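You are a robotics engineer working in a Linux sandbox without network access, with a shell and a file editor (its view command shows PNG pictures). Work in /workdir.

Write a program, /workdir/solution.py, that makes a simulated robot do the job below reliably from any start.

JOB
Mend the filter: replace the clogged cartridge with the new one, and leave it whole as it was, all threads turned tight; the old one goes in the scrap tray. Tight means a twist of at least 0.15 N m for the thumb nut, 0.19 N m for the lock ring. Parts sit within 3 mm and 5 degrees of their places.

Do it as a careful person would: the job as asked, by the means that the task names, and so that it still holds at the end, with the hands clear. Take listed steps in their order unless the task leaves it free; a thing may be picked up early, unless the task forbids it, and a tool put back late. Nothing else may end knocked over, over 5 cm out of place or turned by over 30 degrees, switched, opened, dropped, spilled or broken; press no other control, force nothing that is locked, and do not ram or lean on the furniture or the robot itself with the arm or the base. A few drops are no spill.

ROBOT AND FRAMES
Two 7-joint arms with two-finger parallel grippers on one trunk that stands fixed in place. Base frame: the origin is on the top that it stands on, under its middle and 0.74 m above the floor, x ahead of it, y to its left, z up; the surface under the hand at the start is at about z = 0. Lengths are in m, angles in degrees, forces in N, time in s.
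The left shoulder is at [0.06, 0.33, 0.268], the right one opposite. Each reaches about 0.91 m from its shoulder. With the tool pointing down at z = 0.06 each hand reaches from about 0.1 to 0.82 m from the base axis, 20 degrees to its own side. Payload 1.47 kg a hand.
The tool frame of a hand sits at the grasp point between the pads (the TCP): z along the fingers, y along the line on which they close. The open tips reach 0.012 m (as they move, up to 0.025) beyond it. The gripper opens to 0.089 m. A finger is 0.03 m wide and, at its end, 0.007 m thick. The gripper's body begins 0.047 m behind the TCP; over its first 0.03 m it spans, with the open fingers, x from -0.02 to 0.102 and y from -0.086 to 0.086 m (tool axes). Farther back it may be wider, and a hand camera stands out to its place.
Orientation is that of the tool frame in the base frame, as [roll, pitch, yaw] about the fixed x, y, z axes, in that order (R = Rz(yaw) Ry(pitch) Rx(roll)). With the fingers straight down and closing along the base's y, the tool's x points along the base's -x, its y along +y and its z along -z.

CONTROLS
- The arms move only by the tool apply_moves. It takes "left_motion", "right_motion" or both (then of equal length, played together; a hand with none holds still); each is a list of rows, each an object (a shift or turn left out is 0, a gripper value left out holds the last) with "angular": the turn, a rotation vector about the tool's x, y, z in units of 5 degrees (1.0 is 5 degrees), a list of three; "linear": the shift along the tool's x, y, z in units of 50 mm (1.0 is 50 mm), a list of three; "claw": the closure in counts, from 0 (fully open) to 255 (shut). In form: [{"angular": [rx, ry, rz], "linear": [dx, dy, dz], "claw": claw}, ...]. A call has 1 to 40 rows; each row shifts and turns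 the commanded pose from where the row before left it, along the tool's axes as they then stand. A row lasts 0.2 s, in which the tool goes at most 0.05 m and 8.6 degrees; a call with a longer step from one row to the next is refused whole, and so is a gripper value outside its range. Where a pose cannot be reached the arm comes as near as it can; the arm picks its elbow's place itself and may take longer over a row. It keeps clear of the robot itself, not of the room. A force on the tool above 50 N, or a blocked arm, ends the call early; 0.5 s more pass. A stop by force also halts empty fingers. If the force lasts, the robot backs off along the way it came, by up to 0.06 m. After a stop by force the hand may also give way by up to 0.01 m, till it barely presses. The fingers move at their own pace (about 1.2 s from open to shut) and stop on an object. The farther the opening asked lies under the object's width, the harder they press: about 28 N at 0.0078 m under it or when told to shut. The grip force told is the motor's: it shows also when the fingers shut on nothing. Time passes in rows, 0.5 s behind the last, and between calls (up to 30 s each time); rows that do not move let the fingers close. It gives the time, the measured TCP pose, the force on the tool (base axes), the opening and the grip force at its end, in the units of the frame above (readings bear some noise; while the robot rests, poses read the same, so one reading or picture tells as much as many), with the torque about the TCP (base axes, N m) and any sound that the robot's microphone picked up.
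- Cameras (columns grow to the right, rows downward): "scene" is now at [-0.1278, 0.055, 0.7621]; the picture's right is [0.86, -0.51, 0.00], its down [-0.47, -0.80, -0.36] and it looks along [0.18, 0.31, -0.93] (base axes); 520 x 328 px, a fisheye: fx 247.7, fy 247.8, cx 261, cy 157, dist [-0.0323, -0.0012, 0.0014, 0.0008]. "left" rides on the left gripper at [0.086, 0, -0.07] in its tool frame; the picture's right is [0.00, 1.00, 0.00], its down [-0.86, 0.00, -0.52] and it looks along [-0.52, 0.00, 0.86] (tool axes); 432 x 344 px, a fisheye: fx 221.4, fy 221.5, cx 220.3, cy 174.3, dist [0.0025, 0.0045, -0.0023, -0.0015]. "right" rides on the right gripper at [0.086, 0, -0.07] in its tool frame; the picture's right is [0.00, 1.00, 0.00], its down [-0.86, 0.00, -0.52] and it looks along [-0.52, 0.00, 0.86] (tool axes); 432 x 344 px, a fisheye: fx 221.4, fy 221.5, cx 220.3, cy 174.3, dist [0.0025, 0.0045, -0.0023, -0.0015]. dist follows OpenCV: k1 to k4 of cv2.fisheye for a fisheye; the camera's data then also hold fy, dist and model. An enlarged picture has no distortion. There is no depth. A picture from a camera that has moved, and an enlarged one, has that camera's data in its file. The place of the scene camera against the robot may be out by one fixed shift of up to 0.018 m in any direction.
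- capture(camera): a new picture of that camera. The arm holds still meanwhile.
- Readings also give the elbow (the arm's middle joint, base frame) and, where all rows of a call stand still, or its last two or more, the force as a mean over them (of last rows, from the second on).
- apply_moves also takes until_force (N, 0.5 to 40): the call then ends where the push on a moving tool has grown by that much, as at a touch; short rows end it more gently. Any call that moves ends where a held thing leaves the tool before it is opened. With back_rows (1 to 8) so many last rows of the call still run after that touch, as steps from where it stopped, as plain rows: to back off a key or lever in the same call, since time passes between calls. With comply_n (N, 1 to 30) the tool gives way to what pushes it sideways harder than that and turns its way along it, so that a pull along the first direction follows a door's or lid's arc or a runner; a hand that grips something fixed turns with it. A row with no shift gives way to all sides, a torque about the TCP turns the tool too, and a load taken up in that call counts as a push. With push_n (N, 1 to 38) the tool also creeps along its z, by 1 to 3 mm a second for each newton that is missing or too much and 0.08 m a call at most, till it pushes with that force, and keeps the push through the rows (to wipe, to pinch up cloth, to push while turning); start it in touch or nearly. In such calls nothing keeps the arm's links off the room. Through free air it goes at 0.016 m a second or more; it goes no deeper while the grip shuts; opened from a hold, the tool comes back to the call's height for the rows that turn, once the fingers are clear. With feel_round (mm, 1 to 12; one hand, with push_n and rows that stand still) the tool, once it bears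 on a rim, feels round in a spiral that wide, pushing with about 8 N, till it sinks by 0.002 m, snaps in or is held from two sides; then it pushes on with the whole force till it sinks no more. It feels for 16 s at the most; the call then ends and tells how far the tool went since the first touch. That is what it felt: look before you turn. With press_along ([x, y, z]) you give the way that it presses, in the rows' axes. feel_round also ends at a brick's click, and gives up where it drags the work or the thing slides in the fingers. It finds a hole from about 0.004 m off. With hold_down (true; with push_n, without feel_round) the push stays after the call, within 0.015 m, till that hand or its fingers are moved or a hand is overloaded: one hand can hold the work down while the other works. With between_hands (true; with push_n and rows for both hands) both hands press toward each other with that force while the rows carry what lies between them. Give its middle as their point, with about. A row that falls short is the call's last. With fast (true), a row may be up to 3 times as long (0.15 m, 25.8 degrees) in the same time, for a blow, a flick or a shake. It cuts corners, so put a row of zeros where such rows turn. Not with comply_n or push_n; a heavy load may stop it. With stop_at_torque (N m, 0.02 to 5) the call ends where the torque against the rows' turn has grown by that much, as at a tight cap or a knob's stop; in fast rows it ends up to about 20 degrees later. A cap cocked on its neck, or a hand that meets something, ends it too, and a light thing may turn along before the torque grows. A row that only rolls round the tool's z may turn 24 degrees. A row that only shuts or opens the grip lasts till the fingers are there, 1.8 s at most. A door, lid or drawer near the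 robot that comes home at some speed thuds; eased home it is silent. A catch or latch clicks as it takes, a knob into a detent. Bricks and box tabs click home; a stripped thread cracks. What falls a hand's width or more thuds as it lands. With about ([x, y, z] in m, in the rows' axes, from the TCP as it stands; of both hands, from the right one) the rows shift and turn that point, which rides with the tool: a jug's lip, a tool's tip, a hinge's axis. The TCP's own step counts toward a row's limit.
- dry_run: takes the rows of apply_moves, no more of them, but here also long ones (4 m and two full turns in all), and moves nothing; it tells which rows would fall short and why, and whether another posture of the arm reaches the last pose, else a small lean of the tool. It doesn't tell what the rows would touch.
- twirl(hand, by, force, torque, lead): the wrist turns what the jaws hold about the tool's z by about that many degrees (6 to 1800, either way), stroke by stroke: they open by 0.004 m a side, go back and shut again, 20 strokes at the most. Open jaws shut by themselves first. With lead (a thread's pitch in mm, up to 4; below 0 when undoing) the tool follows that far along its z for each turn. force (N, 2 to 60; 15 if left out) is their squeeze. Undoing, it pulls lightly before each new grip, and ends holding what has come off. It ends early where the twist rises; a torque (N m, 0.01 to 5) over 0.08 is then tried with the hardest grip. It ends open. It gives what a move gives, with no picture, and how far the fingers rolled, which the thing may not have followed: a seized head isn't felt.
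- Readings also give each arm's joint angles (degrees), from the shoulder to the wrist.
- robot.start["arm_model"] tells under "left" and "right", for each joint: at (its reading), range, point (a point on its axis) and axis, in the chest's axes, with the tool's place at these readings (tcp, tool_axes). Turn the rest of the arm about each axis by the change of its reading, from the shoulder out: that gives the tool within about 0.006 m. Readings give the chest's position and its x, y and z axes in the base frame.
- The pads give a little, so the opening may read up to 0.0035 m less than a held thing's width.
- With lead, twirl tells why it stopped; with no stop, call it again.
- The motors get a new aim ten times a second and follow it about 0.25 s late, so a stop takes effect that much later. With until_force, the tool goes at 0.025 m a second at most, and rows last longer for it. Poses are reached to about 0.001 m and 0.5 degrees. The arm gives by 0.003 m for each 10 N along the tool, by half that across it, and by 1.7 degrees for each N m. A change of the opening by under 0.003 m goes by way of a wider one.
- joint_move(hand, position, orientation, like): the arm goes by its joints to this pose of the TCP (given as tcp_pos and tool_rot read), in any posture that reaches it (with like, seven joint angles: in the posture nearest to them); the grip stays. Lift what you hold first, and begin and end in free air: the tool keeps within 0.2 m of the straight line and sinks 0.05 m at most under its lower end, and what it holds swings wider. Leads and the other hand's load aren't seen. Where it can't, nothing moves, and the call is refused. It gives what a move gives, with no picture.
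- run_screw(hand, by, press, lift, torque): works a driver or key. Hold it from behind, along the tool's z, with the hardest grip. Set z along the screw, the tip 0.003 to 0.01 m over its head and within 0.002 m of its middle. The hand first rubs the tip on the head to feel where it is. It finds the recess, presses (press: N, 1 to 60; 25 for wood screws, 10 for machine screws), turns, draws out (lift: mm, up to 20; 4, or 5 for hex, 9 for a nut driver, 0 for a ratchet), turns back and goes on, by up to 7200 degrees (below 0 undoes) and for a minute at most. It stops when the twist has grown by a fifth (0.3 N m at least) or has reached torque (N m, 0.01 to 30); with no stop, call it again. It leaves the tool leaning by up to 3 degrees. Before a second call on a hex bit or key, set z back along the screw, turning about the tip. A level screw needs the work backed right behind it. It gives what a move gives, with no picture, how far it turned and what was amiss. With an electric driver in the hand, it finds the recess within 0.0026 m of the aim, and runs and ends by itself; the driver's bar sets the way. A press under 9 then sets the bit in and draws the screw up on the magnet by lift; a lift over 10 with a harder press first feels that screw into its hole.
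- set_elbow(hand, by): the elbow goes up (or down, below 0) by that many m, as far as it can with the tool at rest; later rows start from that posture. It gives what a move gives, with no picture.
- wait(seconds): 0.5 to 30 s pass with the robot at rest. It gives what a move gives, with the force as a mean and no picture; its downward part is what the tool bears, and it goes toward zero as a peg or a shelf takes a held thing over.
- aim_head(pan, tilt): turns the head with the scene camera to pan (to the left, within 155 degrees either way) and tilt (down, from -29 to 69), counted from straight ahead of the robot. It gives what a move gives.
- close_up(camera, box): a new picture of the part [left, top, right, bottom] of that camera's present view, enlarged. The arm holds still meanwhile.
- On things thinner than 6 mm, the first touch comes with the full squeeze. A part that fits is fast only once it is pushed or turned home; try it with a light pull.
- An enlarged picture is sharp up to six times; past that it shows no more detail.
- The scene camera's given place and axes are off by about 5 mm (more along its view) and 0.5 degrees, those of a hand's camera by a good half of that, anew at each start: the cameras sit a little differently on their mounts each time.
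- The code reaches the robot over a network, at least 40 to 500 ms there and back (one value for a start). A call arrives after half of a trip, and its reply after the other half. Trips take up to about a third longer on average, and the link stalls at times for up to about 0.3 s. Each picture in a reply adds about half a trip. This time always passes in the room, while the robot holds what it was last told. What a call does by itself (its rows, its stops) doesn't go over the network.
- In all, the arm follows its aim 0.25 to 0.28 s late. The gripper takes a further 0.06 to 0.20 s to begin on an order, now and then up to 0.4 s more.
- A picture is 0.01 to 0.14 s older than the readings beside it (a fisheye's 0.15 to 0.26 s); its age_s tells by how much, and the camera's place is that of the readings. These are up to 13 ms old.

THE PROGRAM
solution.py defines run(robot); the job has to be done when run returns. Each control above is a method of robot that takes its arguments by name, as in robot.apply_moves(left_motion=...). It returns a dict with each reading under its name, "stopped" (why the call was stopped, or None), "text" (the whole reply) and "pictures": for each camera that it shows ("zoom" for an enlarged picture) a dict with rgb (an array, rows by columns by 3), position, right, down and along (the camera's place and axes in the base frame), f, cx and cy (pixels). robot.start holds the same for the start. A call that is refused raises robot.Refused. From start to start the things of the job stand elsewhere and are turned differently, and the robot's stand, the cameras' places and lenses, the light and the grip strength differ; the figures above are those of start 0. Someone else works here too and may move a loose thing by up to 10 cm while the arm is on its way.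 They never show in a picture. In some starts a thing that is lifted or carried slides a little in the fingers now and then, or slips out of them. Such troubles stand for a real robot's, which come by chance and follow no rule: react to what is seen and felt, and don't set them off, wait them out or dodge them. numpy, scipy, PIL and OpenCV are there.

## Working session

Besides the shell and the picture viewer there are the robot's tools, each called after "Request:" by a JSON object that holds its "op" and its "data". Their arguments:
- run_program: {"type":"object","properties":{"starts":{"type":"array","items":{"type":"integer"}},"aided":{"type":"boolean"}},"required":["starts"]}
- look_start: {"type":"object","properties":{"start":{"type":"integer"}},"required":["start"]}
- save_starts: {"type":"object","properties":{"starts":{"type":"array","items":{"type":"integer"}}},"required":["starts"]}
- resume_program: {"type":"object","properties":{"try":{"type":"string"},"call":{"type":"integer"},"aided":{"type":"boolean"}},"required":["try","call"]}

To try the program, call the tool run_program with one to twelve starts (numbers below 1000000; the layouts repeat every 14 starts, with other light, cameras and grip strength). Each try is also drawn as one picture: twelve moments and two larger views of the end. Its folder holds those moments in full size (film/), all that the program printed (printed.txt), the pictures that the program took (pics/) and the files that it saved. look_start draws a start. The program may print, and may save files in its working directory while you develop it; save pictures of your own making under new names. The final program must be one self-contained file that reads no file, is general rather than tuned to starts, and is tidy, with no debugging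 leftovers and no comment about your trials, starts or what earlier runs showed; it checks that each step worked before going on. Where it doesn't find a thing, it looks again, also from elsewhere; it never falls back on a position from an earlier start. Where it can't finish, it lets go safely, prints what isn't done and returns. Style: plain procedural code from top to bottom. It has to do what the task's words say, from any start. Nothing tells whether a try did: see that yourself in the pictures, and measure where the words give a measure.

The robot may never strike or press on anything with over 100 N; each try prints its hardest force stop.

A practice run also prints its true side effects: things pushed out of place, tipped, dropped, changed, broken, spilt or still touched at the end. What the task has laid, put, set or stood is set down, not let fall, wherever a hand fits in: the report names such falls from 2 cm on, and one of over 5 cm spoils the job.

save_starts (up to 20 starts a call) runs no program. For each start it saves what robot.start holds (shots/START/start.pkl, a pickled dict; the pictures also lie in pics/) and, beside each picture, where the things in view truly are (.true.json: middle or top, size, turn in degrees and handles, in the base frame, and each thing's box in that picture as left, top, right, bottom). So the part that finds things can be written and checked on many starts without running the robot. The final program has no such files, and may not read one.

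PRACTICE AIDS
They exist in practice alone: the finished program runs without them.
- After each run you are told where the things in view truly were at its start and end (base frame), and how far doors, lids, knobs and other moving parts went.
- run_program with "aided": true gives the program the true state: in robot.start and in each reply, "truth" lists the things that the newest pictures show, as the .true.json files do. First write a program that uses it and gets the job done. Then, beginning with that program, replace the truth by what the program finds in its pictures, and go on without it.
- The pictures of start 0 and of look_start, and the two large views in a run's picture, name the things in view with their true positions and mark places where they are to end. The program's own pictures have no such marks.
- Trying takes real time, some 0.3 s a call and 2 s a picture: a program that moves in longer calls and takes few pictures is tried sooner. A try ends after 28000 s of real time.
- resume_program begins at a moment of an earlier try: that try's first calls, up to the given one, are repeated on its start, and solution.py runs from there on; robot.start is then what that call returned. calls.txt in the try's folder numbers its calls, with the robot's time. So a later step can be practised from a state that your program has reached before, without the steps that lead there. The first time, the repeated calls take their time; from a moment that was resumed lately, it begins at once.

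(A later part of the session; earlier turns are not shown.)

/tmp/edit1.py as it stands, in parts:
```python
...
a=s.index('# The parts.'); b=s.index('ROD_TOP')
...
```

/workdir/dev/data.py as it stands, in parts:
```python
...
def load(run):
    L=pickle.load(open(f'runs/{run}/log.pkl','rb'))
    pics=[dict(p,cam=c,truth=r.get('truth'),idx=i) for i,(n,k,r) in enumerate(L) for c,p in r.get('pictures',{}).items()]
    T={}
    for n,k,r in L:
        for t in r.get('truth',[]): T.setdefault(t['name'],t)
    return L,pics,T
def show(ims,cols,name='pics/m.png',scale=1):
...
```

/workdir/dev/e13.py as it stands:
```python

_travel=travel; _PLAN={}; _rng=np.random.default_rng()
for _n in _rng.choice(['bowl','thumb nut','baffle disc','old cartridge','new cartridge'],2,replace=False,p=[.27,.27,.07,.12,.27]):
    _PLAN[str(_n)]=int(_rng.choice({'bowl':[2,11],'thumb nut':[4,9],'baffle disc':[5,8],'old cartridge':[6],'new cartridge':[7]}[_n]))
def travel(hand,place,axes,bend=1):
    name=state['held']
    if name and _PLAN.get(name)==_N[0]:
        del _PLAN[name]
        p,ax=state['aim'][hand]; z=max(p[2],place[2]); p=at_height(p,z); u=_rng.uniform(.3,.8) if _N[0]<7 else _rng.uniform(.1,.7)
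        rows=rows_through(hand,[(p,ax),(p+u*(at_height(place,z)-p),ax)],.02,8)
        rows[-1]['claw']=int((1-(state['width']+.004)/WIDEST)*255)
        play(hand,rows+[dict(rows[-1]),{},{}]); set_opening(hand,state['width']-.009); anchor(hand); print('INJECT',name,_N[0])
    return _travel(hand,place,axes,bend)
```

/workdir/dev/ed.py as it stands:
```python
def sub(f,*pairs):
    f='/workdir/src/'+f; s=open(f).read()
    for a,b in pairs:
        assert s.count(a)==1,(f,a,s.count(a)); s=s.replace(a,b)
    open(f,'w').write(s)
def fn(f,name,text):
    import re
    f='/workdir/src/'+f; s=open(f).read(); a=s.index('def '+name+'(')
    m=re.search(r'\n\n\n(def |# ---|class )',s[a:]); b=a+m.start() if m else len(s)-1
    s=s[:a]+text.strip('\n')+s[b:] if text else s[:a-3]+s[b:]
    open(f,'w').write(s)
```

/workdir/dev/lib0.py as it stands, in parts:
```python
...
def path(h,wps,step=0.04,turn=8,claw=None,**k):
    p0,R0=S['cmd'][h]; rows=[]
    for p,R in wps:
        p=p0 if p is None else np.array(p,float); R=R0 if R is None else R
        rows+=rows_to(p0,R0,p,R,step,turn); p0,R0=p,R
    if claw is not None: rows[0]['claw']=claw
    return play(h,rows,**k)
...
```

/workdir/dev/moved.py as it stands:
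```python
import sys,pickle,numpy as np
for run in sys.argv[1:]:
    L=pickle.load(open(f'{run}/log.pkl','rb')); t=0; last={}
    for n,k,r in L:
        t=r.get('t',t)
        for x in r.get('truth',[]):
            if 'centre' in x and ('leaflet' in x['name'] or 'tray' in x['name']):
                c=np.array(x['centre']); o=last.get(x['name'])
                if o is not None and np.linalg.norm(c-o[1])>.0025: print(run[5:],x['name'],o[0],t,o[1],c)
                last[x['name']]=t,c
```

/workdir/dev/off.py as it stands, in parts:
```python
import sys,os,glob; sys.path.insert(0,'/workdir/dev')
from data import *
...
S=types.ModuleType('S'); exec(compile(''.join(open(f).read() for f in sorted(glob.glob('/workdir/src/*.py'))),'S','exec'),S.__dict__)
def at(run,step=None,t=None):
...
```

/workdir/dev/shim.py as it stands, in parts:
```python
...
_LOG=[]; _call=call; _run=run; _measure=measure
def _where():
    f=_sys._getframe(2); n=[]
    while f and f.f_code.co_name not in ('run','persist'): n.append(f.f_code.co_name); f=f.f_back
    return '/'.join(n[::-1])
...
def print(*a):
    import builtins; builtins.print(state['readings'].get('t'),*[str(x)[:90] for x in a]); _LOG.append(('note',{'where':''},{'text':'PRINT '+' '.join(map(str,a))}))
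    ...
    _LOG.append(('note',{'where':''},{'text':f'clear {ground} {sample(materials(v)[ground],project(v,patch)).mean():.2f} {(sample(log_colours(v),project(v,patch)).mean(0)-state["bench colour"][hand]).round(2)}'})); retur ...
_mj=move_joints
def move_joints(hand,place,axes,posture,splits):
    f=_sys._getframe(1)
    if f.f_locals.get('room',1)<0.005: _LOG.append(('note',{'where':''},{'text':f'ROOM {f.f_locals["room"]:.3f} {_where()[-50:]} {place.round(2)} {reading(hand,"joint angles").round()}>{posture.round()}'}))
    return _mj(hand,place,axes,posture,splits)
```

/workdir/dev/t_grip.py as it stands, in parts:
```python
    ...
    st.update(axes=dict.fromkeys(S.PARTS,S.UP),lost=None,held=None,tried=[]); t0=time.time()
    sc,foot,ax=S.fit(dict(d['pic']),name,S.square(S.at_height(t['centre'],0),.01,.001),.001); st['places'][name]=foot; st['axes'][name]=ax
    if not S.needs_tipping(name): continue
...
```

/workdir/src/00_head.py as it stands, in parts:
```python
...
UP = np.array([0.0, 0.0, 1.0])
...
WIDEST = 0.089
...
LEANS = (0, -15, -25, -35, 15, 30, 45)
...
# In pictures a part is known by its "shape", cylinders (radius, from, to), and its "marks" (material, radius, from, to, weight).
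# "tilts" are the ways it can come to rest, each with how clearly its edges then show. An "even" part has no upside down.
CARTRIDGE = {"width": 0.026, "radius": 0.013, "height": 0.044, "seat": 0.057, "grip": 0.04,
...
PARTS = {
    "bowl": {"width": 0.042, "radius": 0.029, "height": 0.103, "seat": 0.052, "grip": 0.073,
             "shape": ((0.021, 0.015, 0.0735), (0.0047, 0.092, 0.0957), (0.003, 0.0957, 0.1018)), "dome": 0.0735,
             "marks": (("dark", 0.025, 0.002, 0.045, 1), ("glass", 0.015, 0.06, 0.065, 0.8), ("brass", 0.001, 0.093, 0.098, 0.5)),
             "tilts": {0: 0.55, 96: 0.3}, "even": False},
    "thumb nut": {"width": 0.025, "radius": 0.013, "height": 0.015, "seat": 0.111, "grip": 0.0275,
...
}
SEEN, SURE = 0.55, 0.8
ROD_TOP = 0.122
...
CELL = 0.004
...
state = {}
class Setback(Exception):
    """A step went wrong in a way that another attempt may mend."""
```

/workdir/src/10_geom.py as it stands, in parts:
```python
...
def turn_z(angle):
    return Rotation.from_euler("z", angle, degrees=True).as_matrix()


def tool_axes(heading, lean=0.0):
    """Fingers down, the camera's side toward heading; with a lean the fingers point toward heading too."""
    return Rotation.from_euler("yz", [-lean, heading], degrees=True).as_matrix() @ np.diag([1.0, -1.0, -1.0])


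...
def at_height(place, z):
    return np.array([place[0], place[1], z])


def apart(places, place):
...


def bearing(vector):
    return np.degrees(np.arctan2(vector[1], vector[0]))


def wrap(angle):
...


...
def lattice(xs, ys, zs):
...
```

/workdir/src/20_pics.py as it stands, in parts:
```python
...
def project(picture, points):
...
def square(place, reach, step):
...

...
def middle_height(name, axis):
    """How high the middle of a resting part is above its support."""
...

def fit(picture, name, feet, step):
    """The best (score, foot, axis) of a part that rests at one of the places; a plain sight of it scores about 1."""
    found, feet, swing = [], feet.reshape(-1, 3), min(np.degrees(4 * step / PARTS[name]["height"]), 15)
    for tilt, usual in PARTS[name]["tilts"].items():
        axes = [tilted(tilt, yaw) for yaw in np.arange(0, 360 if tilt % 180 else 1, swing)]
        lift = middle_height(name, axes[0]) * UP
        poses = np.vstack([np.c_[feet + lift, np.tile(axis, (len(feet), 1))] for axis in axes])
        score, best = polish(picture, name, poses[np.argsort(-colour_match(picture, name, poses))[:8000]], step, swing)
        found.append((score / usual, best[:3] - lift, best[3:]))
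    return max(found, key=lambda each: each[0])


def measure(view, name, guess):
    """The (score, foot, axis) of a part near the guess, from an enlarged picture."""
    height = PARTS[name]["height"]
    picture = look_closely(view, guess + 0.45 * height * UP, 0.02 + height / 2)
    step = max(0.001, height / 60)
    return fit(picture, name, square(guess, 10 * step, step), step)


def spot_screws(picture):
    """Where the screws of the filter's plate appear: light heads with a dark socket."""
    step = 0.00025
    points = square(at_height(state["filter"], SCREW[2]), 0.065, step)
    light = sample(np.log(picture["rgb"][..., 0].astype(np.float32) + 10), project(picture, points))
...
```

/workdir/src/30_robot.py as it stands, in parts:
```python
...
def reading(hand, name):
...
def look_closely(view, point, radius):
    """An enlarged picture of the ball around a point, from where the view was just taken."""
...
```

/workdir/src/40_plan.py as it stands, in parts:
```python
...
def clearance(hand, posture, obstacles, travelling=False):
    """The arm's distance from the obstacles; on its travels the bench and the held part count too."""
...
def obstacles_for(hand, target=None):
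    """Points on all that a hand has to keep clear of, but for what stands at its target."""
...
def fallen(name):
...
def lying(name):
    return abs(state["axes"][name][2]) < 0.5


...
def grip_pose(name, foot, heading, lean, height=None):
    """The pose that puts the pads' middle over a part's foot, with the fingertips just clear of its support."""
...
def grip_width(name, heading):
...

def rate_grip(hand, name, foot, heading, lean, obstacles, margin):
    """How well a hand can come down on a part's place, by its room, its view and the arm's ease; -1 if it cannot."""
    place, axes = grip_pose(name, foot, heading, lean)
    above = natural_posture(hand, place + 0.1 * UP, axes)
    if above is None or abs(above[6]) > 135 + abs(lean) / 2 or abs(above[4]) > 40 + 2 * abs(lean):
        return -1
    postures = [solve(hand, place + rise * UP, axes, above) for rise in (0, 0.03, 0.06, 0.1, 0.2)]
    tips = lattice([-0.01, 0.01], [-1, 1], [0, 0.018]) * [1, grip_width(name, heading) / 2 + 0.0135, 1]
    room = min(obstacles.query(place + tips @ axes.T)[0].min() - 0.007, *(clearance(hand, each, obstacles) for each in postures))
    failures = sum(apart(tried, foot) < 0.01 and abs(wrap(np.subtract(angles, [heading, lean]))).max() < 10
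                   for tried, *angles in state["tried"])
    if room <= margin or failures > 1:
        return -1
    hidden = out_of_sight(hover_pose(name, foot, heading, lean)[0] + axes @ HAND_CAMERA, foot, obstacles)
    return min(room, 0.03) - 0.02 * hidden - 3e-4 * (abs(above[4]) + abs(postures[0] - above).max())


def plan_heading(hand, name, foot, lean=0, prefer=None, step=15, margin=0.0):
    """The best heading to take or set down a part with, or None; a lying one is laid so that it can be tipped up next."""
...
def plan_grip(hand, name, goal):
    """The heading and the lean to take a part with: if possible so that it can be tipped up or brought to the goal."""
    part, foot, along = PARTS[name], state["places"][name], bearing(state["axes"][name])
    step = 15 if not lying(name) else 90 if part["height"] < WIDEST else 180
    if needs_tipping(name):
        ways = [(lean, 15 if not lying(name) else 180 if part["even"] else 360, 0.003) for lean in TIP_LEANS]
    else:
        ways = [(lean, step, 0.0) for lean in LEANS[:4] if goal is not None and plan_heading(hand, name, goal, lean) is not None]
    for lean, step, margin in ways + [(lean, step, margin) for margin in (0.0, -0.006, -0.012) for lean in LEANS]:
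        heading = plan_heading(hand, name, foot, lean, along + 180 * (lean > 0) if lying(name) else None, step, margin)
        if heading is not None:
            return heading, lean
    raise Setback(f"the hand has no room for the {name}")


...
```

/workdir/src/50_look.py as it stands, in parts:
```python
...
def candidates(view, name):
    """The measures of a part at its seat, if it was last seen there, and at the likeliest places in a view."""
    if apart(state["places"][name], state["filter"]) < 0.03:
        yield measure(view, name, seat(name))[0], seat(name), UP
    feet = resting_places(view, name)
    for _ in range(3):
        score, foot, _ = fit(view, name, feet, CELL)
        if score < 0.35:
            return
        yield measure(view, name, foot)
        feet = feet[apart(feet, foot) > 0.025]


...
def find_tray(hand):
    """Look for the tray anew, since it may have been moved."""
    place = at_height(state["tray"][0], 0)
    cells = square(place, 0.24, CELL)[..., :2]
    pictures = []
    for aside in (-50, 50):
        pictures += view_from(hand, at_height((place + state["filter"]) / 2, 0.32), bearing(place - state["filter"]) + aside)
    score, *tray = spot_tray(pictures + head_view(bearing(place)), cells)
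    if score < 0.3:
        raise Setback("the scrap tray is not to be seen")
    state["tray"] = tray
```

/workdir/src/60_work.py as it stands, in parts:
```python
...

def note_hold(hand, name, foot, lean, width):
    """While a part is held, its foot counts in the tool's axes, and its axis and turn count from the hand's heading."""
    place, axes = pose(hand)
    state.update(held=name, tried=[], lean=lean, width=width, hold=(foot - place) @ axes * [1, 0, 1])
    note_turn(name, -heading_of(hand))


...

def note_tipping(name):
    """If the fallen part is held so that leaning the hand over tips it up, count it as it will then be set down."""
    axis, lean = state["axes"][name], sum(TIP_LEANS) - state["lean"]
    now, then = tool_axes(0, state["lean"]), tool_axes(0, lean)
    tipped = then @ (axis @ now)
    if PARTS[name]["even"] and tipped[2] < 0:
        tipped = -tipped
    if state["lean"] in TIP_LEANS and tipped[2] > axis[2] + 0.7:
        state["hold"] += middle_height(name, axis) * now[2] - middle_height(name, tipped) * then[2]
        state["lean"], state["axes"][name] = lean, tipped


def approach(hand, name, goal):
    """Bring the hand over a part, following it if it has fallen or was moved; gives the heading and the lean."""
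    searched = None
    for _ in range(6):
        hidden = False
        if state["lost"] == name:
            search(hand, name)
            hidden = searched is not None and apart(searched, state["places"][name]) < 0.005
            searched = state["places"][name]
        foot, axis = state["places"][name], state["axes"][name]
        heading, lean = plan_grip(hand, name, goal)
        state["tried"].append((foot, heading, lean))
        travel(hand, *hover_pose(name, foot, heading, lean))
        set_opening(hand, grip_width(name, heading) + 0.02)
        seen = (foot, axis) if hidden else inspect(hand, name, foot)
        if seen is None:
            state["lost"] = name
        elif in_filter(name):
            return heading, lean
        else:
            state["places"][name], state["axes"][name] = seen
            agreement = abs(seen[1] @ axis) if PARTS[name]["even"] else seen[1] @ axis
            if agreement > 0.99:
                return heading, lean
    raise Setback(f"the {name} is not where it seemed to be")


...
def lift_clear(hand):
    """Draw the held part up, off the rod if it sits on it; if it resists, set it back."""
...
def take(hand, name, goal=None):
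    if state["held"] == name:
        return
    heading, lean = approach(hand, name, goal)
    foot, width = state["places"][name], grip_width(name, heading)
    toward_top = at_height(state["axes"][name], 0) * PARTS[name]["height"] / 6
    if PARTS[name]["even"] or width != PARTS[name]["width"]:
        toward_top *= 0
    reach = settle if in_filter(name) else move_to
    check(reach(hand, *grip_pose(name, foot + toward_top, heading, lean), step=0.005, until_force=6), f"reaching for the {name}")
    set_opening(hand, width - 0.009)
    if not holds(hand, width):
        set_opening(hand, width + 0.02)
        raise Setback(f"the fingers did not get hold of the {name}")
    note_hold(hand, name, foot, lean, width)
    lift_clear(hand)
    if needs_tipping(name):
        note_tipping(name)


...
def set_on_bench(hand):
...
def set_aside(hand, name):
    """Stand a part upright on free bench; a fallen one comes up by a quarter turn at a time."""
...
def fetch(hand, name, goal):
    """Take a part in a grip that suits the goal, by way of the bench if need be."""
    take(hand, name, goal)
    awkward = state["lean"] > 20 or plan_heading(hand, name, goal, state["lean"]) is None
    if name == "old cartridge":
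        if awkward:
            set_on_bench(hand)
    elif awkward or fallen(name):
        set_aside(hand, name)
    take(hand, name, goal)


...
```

```bash
cd /workdir && cat > /tmp/e.py <<'EOF'
import sys; sys.path.insert(0,'/workdir/dev')
from ed import *
sub('20_pics.py',('def fit(picture, name, feet, step):','def fit(picture, name, feet, step, tilts):'),('in PARTS[name]["tilts"].items():','in tilts.items():'))
fn('20_pics.py','measure','''
def measure(view, name, guess):
    """The (score, foot, axis) of a part near the guess, from an enlarged picture."""
    height = PARTS[name]["height"]
    picture = look_closely(view, guess + 0.45 * height * UP, 0.02 + height / 2)
    step = max(0.001, height / 60)
    feet = square(guess, 10 * step, step)
    found = [fit(picture, name, feet, step, PARTS[name]["tilts"])]
    if found[0][0] < 0.95 and guess[2] < 0.02 and name != "bowl":
        found.append(fit(picture, name, feet, step, PROPPED))
    return max(found, key=lambda each: each[0])
''')
sub('00_head.py',('SEEN, SURE =','PROPPED = dict.fromkeys((30, 45, 60, 120, 135, 150), 0.76)\nSEEN, SURE ='),
('"tilts" are the ways it can come to rest, each with how clearly its edges then show. An "even" part has no upside down.','"tilts" are the ways it can come to rest, each with how clearly its edges then show; it may also be PROPPED\n# against something. An "even" part has no upside down.'))
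sub('50_look.py',('fit(view, name, feet, CELL)','fit(view, name, feet, CELL, PARTS[name]["tilts"])'),('if score < 0.35:','if score < 0.3:'))
sub('40_plan.py',('abs(state["axes"][name][2]) < 0.5','abs(state["axes"][name][2]) < 0.9'),
('90 if part["height"] < WIDEST else 180','90 if abs(state["axes"][name][2]) < 0.05 else 180'),
('''def rate_grip(''','''def fingertips(name, foot, heading, lean):
    place, axes = grip_pose(name, foot, heading, lean)
    return place + lattice([-0.01, 0.01], [-1, 1], [0, 0.018]) * [1, grip_width(name, heading) / 2 + 0.0135, 1] @ axes.T


def grip_spot(name, foot, heading, lean, obstacles):
    """Where to take a part: a little off its middle if the fingers lack room there, and a lying bowl beyond its ring."""
    if state["held"] == name or foot[2] > 0.02:
        return foot
    if name == "bowl":
        return foot + 0.017 * at_height(state["axes"][name], 0)
    spots = [foot + shift * turn_z(heading)[:, 0] for shift in (0, -0.005, 0.005, -0.009, 0.009)]
    return max(spots, key=lambda spot: min(obstacles.query(fingertips(name, spot, heading, lean))[0].min(), 0.013))


def rate_grip('''),
('''    place, axes = grip_pose(name, foot, heading, lean)
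    above =''','''    spot = grip_spot(name, foot, heading, lean, obstacles)
    place, axes = grip_pose(name, spot, heading, lean)
    above ='''),
('''    tips = lattice([-0.01, 0.01], [-1, 1], [0, 0.018]) * [1, grip_width(name, heading) / 2 + 0.0135, 1]
    room = min(obstacles.query(place + tips @ axes.T)[0].min() - 0.007, *(clearance(hand, each, obstacles) for each in postures))
''','''    room = min(obstacles.query(fingertips(name, spot, heading, lean))[0].min() - 0.008,
               *(clearance(hand, posture, obstacles) for posture in postures))
'''),
('''sum(apart(tried, foot) < 0.01 and abs(wrap(np.subtract(angles, [heading, lean]))).max() < 10
                   for tried, *angles in state["tried"])''','''sum(apart(tried, foot) < 0.01 and (abs(wrap(np.subtract(angles, [heading, lean]))) < [35, 25]).all()
                   for tried, *angles in state["tried"])'''))
fn('60_work.py','note_tipping','''
def note_tipping(name):
    """If leaning the hand over tips the fallen part up, count the part as it will then be set down."""
    axis, now = state["axes"][name], tool_axes(0, state["lean"])
    ends = (1, -1) if PARTS[name]["even"] else (1,)
    lean, tipped = max(((lean, end * tool_axes(0, lean) @ (axis @ now)) for lean in LEANS for end in ends), key=lambda way: way[1][2])
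    if tipped[2] > 0.93 or (axis[2] < -0.9 and tipped[2] > -0.2):
        state["hold"] += middle_height(name, axis) * now[2] - middle_height(name, tipped) * tool_axes(0, lean)[2]
        state["lean"], state["axes"][name] = lean, tipped
''')
sub('60_work.py',('''    toward_top = at_height(state["axes"][name], 0) * PARTS[name]["height"] / 6
    if PARTS[name]["even"] or width != PARTS[name]["width"]:
        toward_top *= 0
''','''    spot = grip_spot(name, foot, heading, lean, obstacles_for(hand, foot))
'''),('grip_pose(name, foot + toward_top, heading, lean)','grip_pose(name, spot, heading, lean)'),
('''    take(hand, name, goal)
    awkward = state["lean"] > 20 or plan_heading(hand, name, goal, state["lean"]) is None
    if name == "old cartridge":
        if awkward:
            set_on_bench(hand)
    elif awkward or fallen(name):
        set_aside(hand, name)
    take(hand, name, goal)''','''    for _ in range(6):
        take(hand, name, goal)
        if state["sure hold"] and state["lean"] < 20 and plan_heading(hand, name, goal, state["lean"]) is not None:
            return
        set_on_bench(hand)
    raise Setback(f"the {name} cannot be had in a good grip")'''),
('''    note_hold(hand, name, foot, lean, width)
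    lift_clear(hand)''','''    note_hold(hand, name, foot, lean, width)
    state["sure hold"] = name == "old cartridge" or not (fallen(name) or apart(spot, foot) > 0.006)
    lift_clear(hand)'''),
('''    for _ in range(6):
        hidden = False''','''    for attempt in range(6):
        hidden = False'''),('if agreement > 0.99:','if agreement > 0.99 or attempt > 2:'))
s=open('/workdir/dev/shim.py').read(); s=s[:s.index('_mj=move_joints')]+'''_mj=move_joints
def move_joints(hand,postures,place,axes):
    f=_sys._getframe(1)
    if f.f_locals.get('room',1)<0.005 or len(postures)>2: _LOG.append(('note',{'where':''},{'text':f'ROOM {f.f_locals["room"]:.3f} {len(postures)} {_where()[-40:]} {place.round(2)} {reading(hand,"joint angles").round()}>{postures[-1].round()}'}))
    return _mj(hand,postures,place,axes)
'''; open('/workdir/dev/shim.py','w').write(s)
EOF
python /tmp/e.py; sed -i 's/,.01,.001),.001); st/,.01,.001),.001,S.PARTS[name]["tilts"]); st/' dev/t_grip.py; python dev/t_grip.py | cut -c1-120
cat > /tmp/t.py <<'EOF'
import sys,time; sys.path.insert(0,'/workdir/dev')
from off import *
for run,t0,t1,name,g in (('024_start45',516,660,'thumb nut',[.254,.207,0]),('024_start49',684,720,'new cartridge',[.378,.26,0])):
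    L=at(run,t=t0); t=0
    for n,k,r in L:
        t=r.get('t',t)
        if t0<t<t1 and n=='close_up':
            p=dict(r['pictures']['zoom'],camera='left')
            for q in('position','right','down','along'): p[q]=np.array(p[q])
            if np.linalg.norm(S.project(p,np.array(g)+[0,0,.01])-216)>80: continue
            S.look_closely=lambda *a:p; s,f,a=S.measure(None,name,np.array(g)); print(f'{s:.2f} t{np.degrees(np.arccos(a[2])):.0f} y{S.bearing(a):.0f}',end=' | ')
    print()
EOF
python /tmp/t.py
```

```text
15 thumb [0.16 0.14] t180 | lean -35>45 [0.28 0.06] | lean -35>45 [0.2  0.12] 3s
15 new c [0.33 0.27] t90 | lean -35>45 [0.4  0.09] 1s
16 bowl [0.4 0.1] t98 | lean -15>-15 [0.38 0.08] | lean -35>45 [0.38 0.08] 2s
16 thumb [0.3  0.07] t90 | lean 0>0 [0.3  0.03] | lean -35>45 [0.3  0.03] 1s
17 new c [0.17 0.16] t90 | lean -35>45 [0.2  0.04] 1s
19 bowl [0.43 0.08] t97 | lean -25>-25 [0.38 0.08] | lean -35>45 [0.38 0.08] 2s
20 bowl [0.31 0.21] t95 | lean 0>0 [0.34 0.14] | lean -35>45 [0.34 0.14] 1s
20 thumb [ 0.2  -0.09] t180 | lean -35>45 [0.4  0.15] | lean -35>45 [ 0.16 -0.05] 3s
20 new c [0.39 0.14] t90 | lean 0>0 [0.46 0.16] | lean -35>45 [0.46 0.16] 2s
22 new c [0.32 0.24] t90 | lean 0>0 [0.36 0.26] | lean -35>45 [0.36 0.26] 2s
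23 new c [ 0.24 -0.16] t90 | lean -35>45 [ 0.22 -0.01] 1s
24 thumb [ 0.27 -0.05] t90 | lean 0>0 [ 0.23 -0.08] | lean -35>45 [ 0.26 -0.07] 1s
24 new c [0.07 0.02] t90 | lean -25>-25 [ 0.16 -0.08] | lean -35>45 [ 0.16 -0.08] 2s
27 bowl [0.18 0.15] t96 | lean -15>-15 [0.17 0.09] | lean -35>45 [0.17 0.09] 2s
27 thumb [0.24 0.02] t180 | lean -35>45 [0.25 0.03] | lean -35>45 [0.22 0.04] 2s
27 new c [ 0.37 -0.17] t90 | lean -35>45 [ 0.34 -0.01] 1s
1.02 t30 y-88 | 0.89 t90 y-167 | 0.87 t30 y-89 | 0.86 t30 y-85 | 0.83 t90 y-158 | 0.89 t30 y-98 | 0.89 t30 y-98 | 0.88 t30 y-92 | 0.88 t30 y-93 | 0.60 t90 y65 | 0.88 t30 y-88 | 1.00 t30 y-88 | 0.89 t45 y-88 | 0.99 t30 y-88 | 0.86 t90 y-169 | 
0.81 t135 y-168 | 0.83 t135 y-167 | 0.94 t45 y14 | 0.95 t45 y14 | 
```

```bash
cd /workdir && cat src/*.py dev/shim.py dev/e13.py > solution.py; python -m py_compile solution.py
```

```text
(no output)
```

Request:
{"op": "run_program", "data": {"starts": [56,57,59,60,67,62,63,66], "aided": true}}

```text
start 56: the program ran to its end; ended at 1277 s after 826 calls; force stops 0; side effects: none; picture: runs/025_start56/film.png
truly, at the start (base frame, m): cartridge middle [0.255, 0.126, 0.022], turned -27.0 degrees; baffle disc middle [0.277, 0.26, 0.106], turned -90.0 degrees; filter bowl middle [0.277, 0.26, 0.104], turned -90.0 degrees; thumb nut middle [0.277, 0.26, 0.118], turned -90.0 degrees; lock ring middle [0.277, 0.26, 0.053], turned -90.0 degrees; clogged cartridge middle [0.277, 0.26, 0.079], turned -90.0 degrees; scrap tray top [0.248, 0.46, 0.004], turned 159.0 degrees; filter leaflet middle [0.473, 0.14, 0.133], turned -77.0 degrees; scrap tray middle [0.248, 0.46, 0.018], turned 159.0 degrees; round locating stop middle [0.259, -0.16, 0.014], turned -90.0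 degrees; spacer sleeve middle [0.329, -0.205, 0.016], turned -90.0 degrees
truly, at the end (base frame, m): cartridge middle [0.277, 0.259, 0.079], turned -26.0 degrees; baffle disc middle [0.277, 0.26, 0.106], turned -123.0 degrees; filter bowl middle [0.277, 0.259, 0.103], turned -119.0 degrees; thumb nut middle [0.277, 0.26, 0.118], turned 125.0 degrees; lock ring middle [0.277, 0.26, 0.052], turned 175.0 degrees; clogged cartridge middle [0.253, 0.464, 0.026], turned -103.0 degrees; scrap tray top [0.248, 0.46, 0.004], turned 159.0 degrees; spacer sleeve middle [0.329, -0.265, 0.016], turned -90.0 degrees; rest pad middle [0.261, -0.277, 0.006], turned -90.0 degrees; spacer sleeve middle [0.329, -0.205, 0.016], turned -90.0 degrees; rest pad middle [0.261, -0.219, 0.006], turned -90.0 degrees; filter leaflet middle [0.473, 0.14, 0.133], turned -77.0 degrees; round locating stop middle [0.259, -0.16, 0.014], turned -90.0 degrees; pine rail blank middle [0.184, -0.203, 0.01], turned -90.0 degrees; scrap tray middle [0.248, 0.46, 0.018], turned 159.0 degrees; jig leaflet middle [0.555, -0.495, 0.133], turned -90.0 degrees
462.8 INJECT thumb nut 4
466.2 Trying again: the thumb nut slipped out of the fingers.
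520.1 Trying again: the baffle disc slipped out of the fingers.
890.1 INJECT bowl 11
892.4 Trying again: the bowl slipped out of the fingers.
925.7 Trying again: the arm finds no way to its goal.
930.4 Trying again: the arm finds no way to its goal.
935.2 Trying again: the arm finds no way to its goal.
986.2 Trying again: the bowl does not sit right.
1276.6 The filter is mended.

start 57: the program ran to its end; ended at 1482 s after 896 calls; force stops 0; side effects: none; picture: runs/025_start57/film.png
truly, at the start (base frame, m): cartridge middle [0.205, 0.36, 0.022], turned 71.0 degrees; baffle disc middle [0.277, 0.26, 0.106], turned -90.0 degrees; filter bowl middle [0.277, 0.26, 0.104], turned -90.0 degrees; thumb nut middle [0.277, 0.26, 0.118], turned -90.0 degrees; lock ring middle [0.277, 0.26, 0.053], turned -90.0 degrees; clogged cartridge middle [0.277, 0.26, 0.079], turned -90.0 degrees; scrap tray top [0.147, 0.494, 0.004], turned -103.0 degrees; scrap tray middle [0.147, 0.494, 0.018], turned -103.0 degrees; round locating stop middle [0.259, -0.16, 0.014], turned -90.0 degrees; spacer sleeve middle [0.329, -0.205, 0.016], turned -90.0 degrees
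truly, at the end (base frame, m): cartridge middle [0.277, 0.259, 0.079], turned 34.0 degrees; baffle disc middle [0.277, 0.26, 0.106], turned -90.0 degrees; filter bowl middle [0.277, 0.26, 0.104], turned -89.0 degrees; thumb nut middle [0.277, 0.26, 0.118], turned 9.0 degrees; lock ring middle [0.277, 0.26, 0.052], turned -133.0 degrees; clogged cartridge middle [0.149, 0.497, 0.026], turned -60.0 degrees; scrap tray top [0.147, 0.494, 0.004], turned -103.0 degrees; filter leaflet middle [0.458, 0.377, 0.133], turned -79.0 degrees; spacer sleeve middle [0.329, -0.265, 0.016], turned -90.0 degrees; rest pad middle [0.261, -0.277, 0.006], turned -90.0 degrees; spacer sleeve middle [0.329, -0.205, 0.016], turned -90.0 degrees; rest pad middle [0.261, -0.219, 0.006], turned -90.0 degrees; round locating stop middle [0.259, -0.16, 0.014], turned -90.0 degrees; pine rail blank middle [0.184, -0.203, 0.01], turned -90.0 degrees; scrap tray middle [0.147, 0.494, 0.018], turned -103.0 degrees; jig leaflet middle [0.556, -0.495, 0.133], turned -90.0 degrees
514.4 INJECT thumb nut 4
520.6 Trying again: the thumb nut slipped out of the fingers.
584.0 Trying again: the arm finds no way to its goal.
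589.2 Trying again: the arm finds no way to its goal.
726.9 INJECT new cartridge 7
729.2 Trying again: the new cartridge slipped out of the fingers.
814.9 Trying again: the new cartridge is not where it was set down.
1481.5 The filter is mended.

start 59: the program ran to its end; ended at 1144 s after 635 calls; force stops 2, the hardest at 58 N; side effects: none; picture: runs/025_start59/film.png
truly, at the start (base frame, m): cartridge middle [0.344, 0.337, 0.022], turned 122.0 degrees; baffle disc middle [0.277, 0.26, 0.106], turned -90.0 degrees; filter bowl middle [0.277, 0.26, 0.104], turned -90.0 degrees; thumb nut middle [0.277, 0.26, 0.118], turned -90.0 degrees; lock ring middle [0.277, 0.26, 0.053], turned -90.0 degrees; clogged cartridge middle [0.277, 0.26, 0.079], turned -90.0 degrees; scrap tray top [0.215, 0.421, 0.004], turned 172.0 degrees; filter leaflet middle [0.538, 0.296, 0.133], turned -95.0 degrees; scrap tray middle [0.215, 0.421, 0.018], turned 172.0 degrees; spacer sleeve middle [0.329, -0.205, 0.016], turned -90.0 degrees; round locating stop middle [0.259, -0.16, 0.014], turned -90.0 degrees
truly, at the end (base frame, m): cartridge middle [0.277, 0.26, 0.079], turned -105.0 degrees; baffle disc middle [0.181, 0.178, 0.005], turned -84.0 degrees; filter bowl middle [0.329, 0.14, 0.052], turned -60.0 degrees; lock ring middle [0.329, 0.14, 0.009], turned -56.0 degrees; spacer sleeve middle [0.329, -0.265, 0.016], turned -90.0 degrees; rest pad middle [0.261, -0.277, 0.006], turned -90.0 degrees; spacer sleeve middle [0.329, -0.205, 0.016], turned -90.0 degrees; rest pad middle [0.261, -0.219, 0.006], turned -90.0 degrees; round locating stop middle [0.259, -0.16, 0.014], turned -90.0 degrees; filter leaflet middle [0.538, 0.296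, 0.133], turned -95.0 degrees; pine rail blank middle [0.184, -0.203, 0.01], turned -90.0 degrees; scrap tray middle [0.215, 0.421, 0.018], turned 172.0 degrees; jig leaflet middle [0.555, -0.495, 0.133], turned -90.0 degrees
642.0 INJECT new cartridge 7
644.2 Trying again: the new cartridge slipped out of the fingers.
728.0 Trying again: the new cartridge is not where it was set down.
918.6 INJECT thumb nut 9
921.2 Trying again: the thumb nut slipped out of the fingers.
1005.0 Trying again: stopped while coming down: stopped in row 10 (left hand): the force on the t
1009.1 Trying again: stopped while coming down: stopped in row 4 (left hand): the force on the to
1123.8 Trying again: stopped while reaching for the thumb nut: stopped in row 5 (left hand): the 
1130.8 Trying again: the hand has no room for the thumb nut.
1130.8 Trying again: the hand has no room for the thumb nut.
1130.8 Trying again: the hand has no room for the thumb nut.
1130.8 Trying again: the hand has no room for the thumb nut.
1130.8 Trying again: the hand has no room for the thumb nut.
1130.8 Giving up: the hand has no room for the thumb nut. Not done: put the thumb nut back, tight

start 60: the program ran to its end; ended at 1663 s after 874 calls; force stops 0; side effects: none; picture: runs/025_start60/film.png
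truly, at the start (base frame, m): cartridge middle [0.27, 0.149, 0.022], turned -174.0 degrees; baffle disc middle [0.277, 0.26, 0.106], turned -90.0 degrees; filter bowl middle [0.277, 0.26, 0.104], turned -90.0 degrees; thumb nut middle [0.277, 0.26, 0.118], turned -90.0 degrees; lock ring middle [0.277, 0.26, 0.053], turned -90.0 degrees; clogged cartridge middle [0.277, 0.26, 0.079], turned -90.0 degrees; scrap tray top [0.182, 0.441, 0.004], turned -68.0 degrees; filter leaflet middle [0.503, 0.229, 0.133], turned -103.0 degrees; round locating stop middle [0.259, -0.16, 0.014], turned -90.0 degrees; spacer sleeve middle [0.329, -0.205, 0.016], turned -90.0 degrees
truly, at the end (base frame, m): cartridge middle [0.277, 0.26, 0.079], turned -160.0 degrees; baffle disc middle [0.278, 0.26, 0.106], turned -90.0 degrees; filter bowl middle [0.277, 0.259, 0.104], turned -89.0 degrees; thumb nut middle [0.277, 0.26, 0.118], turned -106.0 degrees; lock ring middle [0.277, 0.26, 0.052], turned -134.0 degrees; clogged cartridge middle [0.18, 0.444, 0.026], turned -30.0 degrees; scrap tray top [0.182, 0.441, 0.004], turned -68.0 degrees; spacer sleeve middle [0.329, -0.265, 0.016], turned -90.0 degrees; rest pad middle [0.261, -0.277, 0.006], turned -90.0 degrees; filter leaflet middle [0.503, 0.229, 0.133], turned -103.0 degrees; spacer sleeve middle [0.329, -0.205, 0.016], turned -90.0 degrees; rest pad middle [0.261, -0.219, 0.006], turned -90.0 degrees; round locating stop middle [0.259, -0.16, 0.014], turned -90.0 degrees; pine rail blank middle [0.184, -0.203, 0.01], turned -90.0 degrees; scrap tray middle [0.182, 0.441, 0.018], turned -68.0 degrees; jig leaflet middle [0.555, -0.495, 0.133], turned -90.0 degrees
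703.8 INJECT new cartridge 7
706.4 Trying again: the new cartridge slipped out of the fingers.
788.9 Trying again: the arm finds no way to its goal.
807.4 Trying again: the new cartridge is not where it was set down.
1006.0 INJECT thumb nut 9
1008.7 Trying again: the thumb nut slipped out of the fingers.
1093.5 Trying again: the arm finds no way to its goal.
1663.2 The filter is mended.

start 67: the program ran to its end; ended at 737 s after 385 calls; force stops 0; side effects: none; picture: runs/025_start67/film.png
truly, at the start (base frame, m): cartridge middle [0.086, 0.048, 0.022], turned -67.0 degrees; baffle disc middle [0.168, -0.012, 0.106], turned -135.0 degrees; filter bowl middle [0.168, -0.012, 0.104], turned -135.0 degrees; thumb nut middle [0.168, -0.012, 0.118], turned -135.0 degrees; lock ring middle [0.168, -0.012, 0.053], turned -135.0 degrees; clogged cartridge middle [0.168, -0.012, 0.079], turned -135.0 degrees; scrap tray top [0.243, 0.253, 0.004], turned -106.0 degrees; filter leaflet middle [0.388, -0.059, 0.133], turned -144.0 degrees; scrap tray middle [0.243, 0.253, 0.018], turned -106.0 degrees
truly, at the end (base frame, m): cartridge middle [0.086, 0.048, 0.022], turned -67.0 degrees; baffle disc middle [0.356, 0.136, 0.005], turned -150.0 degrees; filter bowl middle [0.276, 0.06, 0.052], turned -105.0 degrees; thumb nut middle [0.185, 0.111, 0.008], turned 36.0 degrees; lock ring middle [0.276, 0.06, 0.009], turned -113.0 degrees; clogged cartridge middle [0.24, 0.255, 0.017], turned 153.0 degrees; scrap tray top [0.243, 0.253, 0.004], turned -106.0 degrees; scrap tray middle [0.243, 0.253, 0.018], turned -106.0 degrees; filter leaflet middle [0.388, -0.059, 0.133], turned -144.0 degrees
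580.5 INJECT old cartridge 6
583.6 Trying again: the old cartridge slipped out of the fingers.
712.6 Trying again: the hand has no room for the new cartridge.
712.6 Trying again: the hand has no room for the new cartridge.
712.6 Trying again: the hand has no room for the new cartridge.
712.6 Trying again: the hand has no room for the new cartridge.
712.6 Trying again: the hand has no room for the new cartridge.
712.6 Trying again: the hand has no room for the new cartridge.
712.6 Trying again: the hand has no room for the new cartridge.
712.6 Trying again: the hand has no room for the new cartridge.
712.6 Trying again: the hand has no room for the new cartridge.
712.6 Giving up: the hand has no room for the new cartridge. Not done: put in the new cartridge,

start 62: the program ran to its end; ended at 1400 s after 710 calls; force stops 0; side effects: none; picture: runs/025_start62/film.png
truly, at the start (base frame, m): cartridge middle [0.134, 0.082, 0.022], turned -13.0 degrees; baffle disc middle [0.238, 0.059, 0.106], turned -135.0 degrees; filter bowl middle [0.238, 0.059, 0.104], turned -135.0 degrees; thumb nut middle [0.238, 0.059, 0.118], turned -135.0 degrees; lock ring middle [0.238, 0.059, 0.053], turned -135.0 degrees; clogged cartridge middle [0.238, 0.059, 0.079], turned -135.0 degrees; scrap tray top [0.214, 0.282, 0.004], turned 171.0 degrees; filter leaflet middle [0.489, -0.013, 0.133], turned -148.0 degrees; scrap tray middle [0.214, 0.282, 0.018], turned 171.0 degrees
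truly, at the end (base frame, m): cartridge middle [0.239, 0.059, 0.079], turned -162.0 degrees; baffle disc middle [0.238, 0.059, 0.106], turned -135.0 degrees; filter bowl middle [0.238, 0.058, 0.104], turned 163.0 degrees; thumb nut middle [0.238, 0.059, 0.118], turned 0.0 degrees; lock ring middle [0.238, 0.059, 0.052], turned 129.0 degrees; clogged cartridge middle [0.215, 0.284, 0.026], turned -105.0 degrees; scrap tray top [0.214, 0.282, 0.004], turned 171.0 degrees; scrap tray middle [0.214, 0.282, 0.018], turned 171.0 degrees; filter leaflet middle [0.489, -0.013, 0.133], turned -148.0 degrees
649.0 INJECT new cartridge 7
651.7 Trying again: the new cartridge slipped out of the fingers.
706.6 Trying again: the new cartridge is not where it was set down.
1099.7 INJECT bowl 11
1102.5 Trying again: the bowl slipped out of the fingers.
1399.5 The filter is mended.

start 63: the program ran to its end; ended at 813 s after 457 calls; force stops 0; side effects: pressed on wall near with the arm or base; picture: runs/025_start63/film.png
truly, at the start (base frame, m): cartridge middle [0.177, 0.235, 0.022], turned 106.0 degrees; baffle disc middle [0.277, 0.16, 0.106], turned -90.0 degrees; filter bowl middle [0.277, 0.16, 0.104], turned -90.0 degrees; thumb nut middle [0.277, 0.16, 0.118], turned -90.0 degrees; lock ring middle [0.277, 0.16, 0.053], turned -90.0 degrees; clogged cartridge middle [0.277, 0.16, 0.079], turned -90.0 degrees; scrap tray top [0.244, 0.387, 0.004], turned -85.0 degrees; filter leaflet middle [0.522, 0.164, 0.133], turned -70.0 degrees; scrap tray middle [0.244, 0.387, 0.018], turned -85.0 degrees
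truly, at the end (base frame, m): cartridge middle [0.177, 0.235, 0.022], turned 106.0 degrees; baffle disc middle [0.277, 0.16, 0.106], turned -90.0 degrees; filter bowl middle [0.336, 0.031, 0.052], turned 74.0 degrees; thumb nut middle [0.196, 0.037, 0.013], turned -31.0 degrees; lock ring middle [0.336, 0.032, 0.009], turned 85.0 degrees; clogged cartridge middle [0.277, 0.16, 0.079], turned -90.0 degrees; scrap tray top [0.244, 0.387, 0.004], turned -85.0 degrees; spacer sleeve middle [0.329, -0.305, 0.016], turned -90.0 degrees; round locating stop middle [0.259, -0.26, 0.014], turned -90.0 degrees; spacer sleeve middle [0.329, -0.365, 0.016], turned -90.0 degrees; rest pad middle [0.261, -0.319, 0.006], turned -90.0 degrees; scrap tray middle [0.244, 0.387, 0.018], turned -85.0 degrees; rest pad middle [0.261, -0.377, 0.006], turned -90.0 degrees; pine rail blank middle [0.184, -0.303, 0.01], turned -90.0 degrees; filter leaflet middle [0.522, 0.164, 0.133], turned -70.0 degrees
311.7 INJECT bowl 2
314.4 Trying again: the bowl slipped out of the fingers.
526.2 INJECT thumb nut 4
530.2 Trying again: the thumb nut slipped out of the fingers.
556.4 Trying again: the thumb nut slipped out of the fingers.
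627.7 Trying again: stopped while coming down: stopped in row 1 (left hand): the arm was blocked
631.7 Trying again: stopped while travelling: stopped (left hand): the arm was blocked (forearm 
677.6 Trying again: the arm finds no way to its goal.
683.4 Trying again: the arm finds no way to its goal.
699.5 Trying again: the thumb nut is not where it was set down.
735.4 Trying again: the arm finds no way to its goal.
746.0 Trying again: stopped while coming down: stopped in row 1 (left hand): the arm was blocked
799.3 Giving up: the thumb nut is not where it was set down. Not done: take off the thumb nut, t

start 66: the program ran to its end; ended at 1143 s after 631 calls; force stops 0; side effects: none; picture: runs/025_start66/film.png
truly, at the start (base frame, m): cartridge middle [0.161, 0.01, 0.022], turned 179.0 degrees; baffle disc middle [0.238, 0.059, 0.106], turned -135.0 degrees; filter bowl middle [0.238, 0.059, 0.104], turned -135.0 degrees; thumb nut middle [0.238, 0.059, 0.118], turned -135.0 degrees; lock ring middle [0.238, 0.059, 0.053], turned -135.0 degrees; clogged cartridge middle [0.238, 0.059, 0.079], turned -135.0 degrees; scrap tray top [0.2, 0.208, 0.004], turned 100.0 degrees; filter leaflet middle [0.469, -0.079, 0.133], turned -132.0 degrees; scrap tray middle [0.2, 0.208, 0.018], turned 100.0 degrees
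truly, at the end (base frame, m): cartridge middle [0.239, 0.058, 0.079], turned 179.0 degrees; baffle disc middle [0.239, 0.059, 0.106], turned 96.0 degrees; filter bowl middle [0.238, 0.058, 0.104], turned 125.0 degrees; thumb nut middle [0.238, 0.059, 0.118], turned 0.0 degrees; lock ring middle [0.238, 0.059, 0.052], turned 102.0 degrees; clogged cartridge middle [0.197, 0.212, 0.026], turned -90.0 degrees; scrap tray top [0.2, 0.208, 0.004], turned 100.0 degrees; scrap tray middle [0.2, 0.208, 0.018], turned 100.0 degrees; filter leaflet middle [0.469, -0.079, 0.133], turned -132.0 degrees
632.9 INJECT baffle disc 8
635.4 Trying again: the baffle disc slipped out of the fingers.
893.0 INJECT bowl 11
895.3 Trying again: the bowl slipped out of the fingers.
1143.4 The filter is mended.
```

```bash
cd /workdir && python dev/moved.py runs/025_*; python dev/trace.py 025_start63 610 634 J | cut -c1-210; python dev/trace.py 025_start63 738 748 J | cut -c1-210; echo;  python dev/trace.py 025_start59 995 1010 J | cut -c1-210; echo; python dev/trace.py 025_start62 688 716 J cartridge | cut -c1-170; python - <<'EOF'
import pickle
L=pickle.load(open('/workdir/runs/025_start63/log.pkl','rb'))
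for n,k,r in L:
    if 'blocked' in (r.get('stopped') or ''): print(r['stopped'][:200],r['left_elbow'])
EOF
```

```text
343 612 set_aside/take/move_to p132.5,201.6,29.8 y-143 F0,0,0 Tz-0.02 w44.5 J93,-18,1,177,-34,51,-21
344 614 set_aside/take/set_opening p132.4,201.8,29.9 y-143 F-0,0,0 Tz0.00 w24.8 J93,-18,1,177,-34,51,-21
345 616 /lift_clear/move_to_height/move_to p132.4,202.3,60.7 y-143 F-0,1,1 Tz0.01 w24.8 J95,-29,1,177,-28,61,-27
346 621 avel/travel/move_to_height/move_to p133.8,202.3,310.9 y-143 F-1,0,-1 Tz-0.02 w24.8 J99,-52,3,146,-22,112,-47
347 623 vel/travel/move_joints/move_joints p76.6,117.6,259.2 y-122 F-1,-1,-1 Tz0.01 w24.8 J69,-61,8,156,12,82,-51
348 624 vel/travel/move_joints/move_joints p189.7,44.1,309.9 y-83 F0,0,-1 Tz-0.03 w24.8 J41,-69,10,166,45,52,-54
349 628 nch/set_down/travel/travel/move_to p192.1,44.9,315.7 y-83 F-0,-1,-0 Tz-0.02 w24.8 J60,-69,-4,168,22,42,-37 STOP row 1: the arm was blocked (forearm on something outside)
     PRINT Trying again: stopped while coming down: stopped in row 1 (left hand): the arm was blocked (forearm on something outside); the commanded pose is now the measured one.
350 632 vel/travel/move_joints/move_joints p193.9,38.4,303.0 y-73 F1,-0,-0 Tz0.01 w24.8 J66,-70,-4,171,6,34,-14 STOP stopped: the arm was blocked (forearm on something outside)
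     PRINT Trying again: stopped while travelling: stopped (left hand): the arm was blocked (forearm on something outside); the commanded pose is now the measured one.
408 739 vel/travel/move_joints/move_joints p169.2,-7.7,301.2 y-58 F-0,-1,0 Tz0.01 w24.9 J45,-28,6,136,37,76,-20
409 741 vel/travel/move_joints/move_joints p197.1,44.3,269.4 y-94 F0,0,-1 Tz0.02 w24.9 J38,-61,8,168,52,53,-75
410 746 nch/set_down/travel/travel/move_to p211.5,44.9,289.3 y-93 F-1,0,-0 Tz0.03 w24.9 J64,-63,-16,168,22,39,-53 STOP row 1: the arm was blocked (forearm on something outside)
     PRINT Trying again: stopped while coming down: stopped in row 1 (left hand): the arm was blocked (forearm on something outside); the commanded pose is now the measured one.

560 1002 vel/travel/move_joints/move_joints p281.9,296.8,299.2 y-2 F-1,1,0 Tz-0.02 w89.0 J6,-20,0,125,2,109,4
561 1005 ake/approach/travel/travel/move_to p280.6,293.0,126.3 y-4 F-1,-1,3 Tz0.00 w89.5 J5,-8,0,144,4,79,0 STOP row 10: the force on the tool passed its limit at 58 N (the readings are from after the st
     PRINT Trying again: stopped while coming down: stopped in row 10 (left hand): the force on the tool passed its limit at 58 N (the readings are from after the stop); the commanded pose is now the measu
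562 1007 avel/travel/move_to_height/move_to p278.7,291.8,171.6 y-4 F1,0,-0 Tz-0.01 w88.4 J6,-14,0,141,4,87,2
563 1008 vel/travel/move_joints/move_joints p281.5,296.5,170.4 y-2 F-0,0,1 Tz0.00 w88.4 J5,-13,1,141,2,87,3
564 1009 ake/approach/travel/travel/move_to p281.4,294.0,126.1 y-5 F-1,-0,6 Tz-0.07 w89.6 J5,-8,0,145,4,79,-0 STOP row 4: the force on the tool passed its limit at 55 N (the readings are from after the sto
     PRINT Trying again: stopped while coming down: stopped in row 4 (left hand): the force on the tool passed its limit at 55 N (the readings are from after the stop); the commanded pose is now the measur

361 689 avel/travel/move_to_height/move_to p83.4,167.2,190.1 y-46 F0,0,-0 Tz0.01 w26.4 J62,-31,2,152,12,92,15 [cartri [0.078, 0.173, 0.173] y45.0 t90]
362 692 vel/travel/move_joints/move_joints p235.7,89.6,205.0 y-84 F0,0,0 Tz0.00 w26.4 J32,-10,2,134,26,87,-60 [cartri [0.225, 0.084, 0.191] y-100.0 t61]
363 694 vel/travel/move_joints/move_joints p460.7,165.8,189.6 y-121 F0,0,0 Tz0.00 w26.4 J2,10,1,117,39,81,-135 [cartri [0.453, 0.152, 0.179] y-97.0 t10]
364 696 nch/set_down/travel/travel/move_to p459.3,164.7,100.3 y-121 F-1,1,0 Tz0.06 w26.4 J2,19,2,120,41,70,-142 [cartri [0.451, 0.151, 0.09] y-97.0 t10]
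365 699 etch/set_on_bench/set_down/move_to p460.0,165.9,55.4 y-120 F0,0,-0 Tz-0.01 w26.4 J2,25,2,120,43,66,-145 [cartri [0.452, 0.152, 0.045] y-97.0 t10]
366 702 etch/set_on_bench/set_down/move_to p459.2,165.5,34.5 y-121 F0,-0,0 Tz0.00 w26.4 J2,28,3,120,43,64,-147 STOP row 12: touch [cartri [0.451, 0.152, 0.024] y-97.0 t10
367 703 _bench/set_down/let_go/set_opening p459.1,165.4,34.4 y-121 F-0,0,0 Tz0.01 w43.1 J2,28,3,120,43,64,-147 [cartri [0.454, 0.157, 0.022] y-98.0 t0]
368 705 t_on_bench/set_down/let_go/move_to p455.2,159.2,89.9 y-121 F0,0,0 Tz0.00 w43.6 J2,20,3,121,42,69,-142
     measure new cartridge guess [0.4511 0.1523 0.    ] -> [0.4599 0.1479 0.    ] axis 0.53 [-0.25  0.43  0.87] [0.2385 0.0589 0.    ] shift [ 0.0006 -0.0023  0.001 ]
     PRINT Trying again: the new cartridge is not where it was set down.
372 713 avel/travel/move_to_height/move_to p454.9,161.4,291.6 y-121 F1,0,1 Tz0.00 w43.4 J-0,4,2,109,38,93,-126
stopped in row 6 (left hand): the arm was blocked (upper arm on something outside); the commanded pose is now the measured one [0.0529, 0.5842, 0.4252]
stopped in row 6 (left hand): the arm was blocked (upper arm on something outside); the commanded pose is now the measured one [0.0422, 0.5819, 0.4214]
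stopped in row 6 (left hand): the arm was blocked (upper arm on something outside); the commanded pose is now the measured one [0.0681, 0.581, 0.4246]
stopped in row 1 (left hand): the arm was blocked (forearm on something outside); the commanded pose is now the measured one [-0.0667, 0.5508, 0.4244]
stopped (left hand): the arm was blocked (forearm on something outside); the commanded pose is now the measured one [-0.0434, 0.5679, 0.4176]
stopped in row 1 (left hand): the arm was blocked (forearm on something outside); the commanded pose is now the measured one [-0.0329, 0.5516, 0.4453]
```

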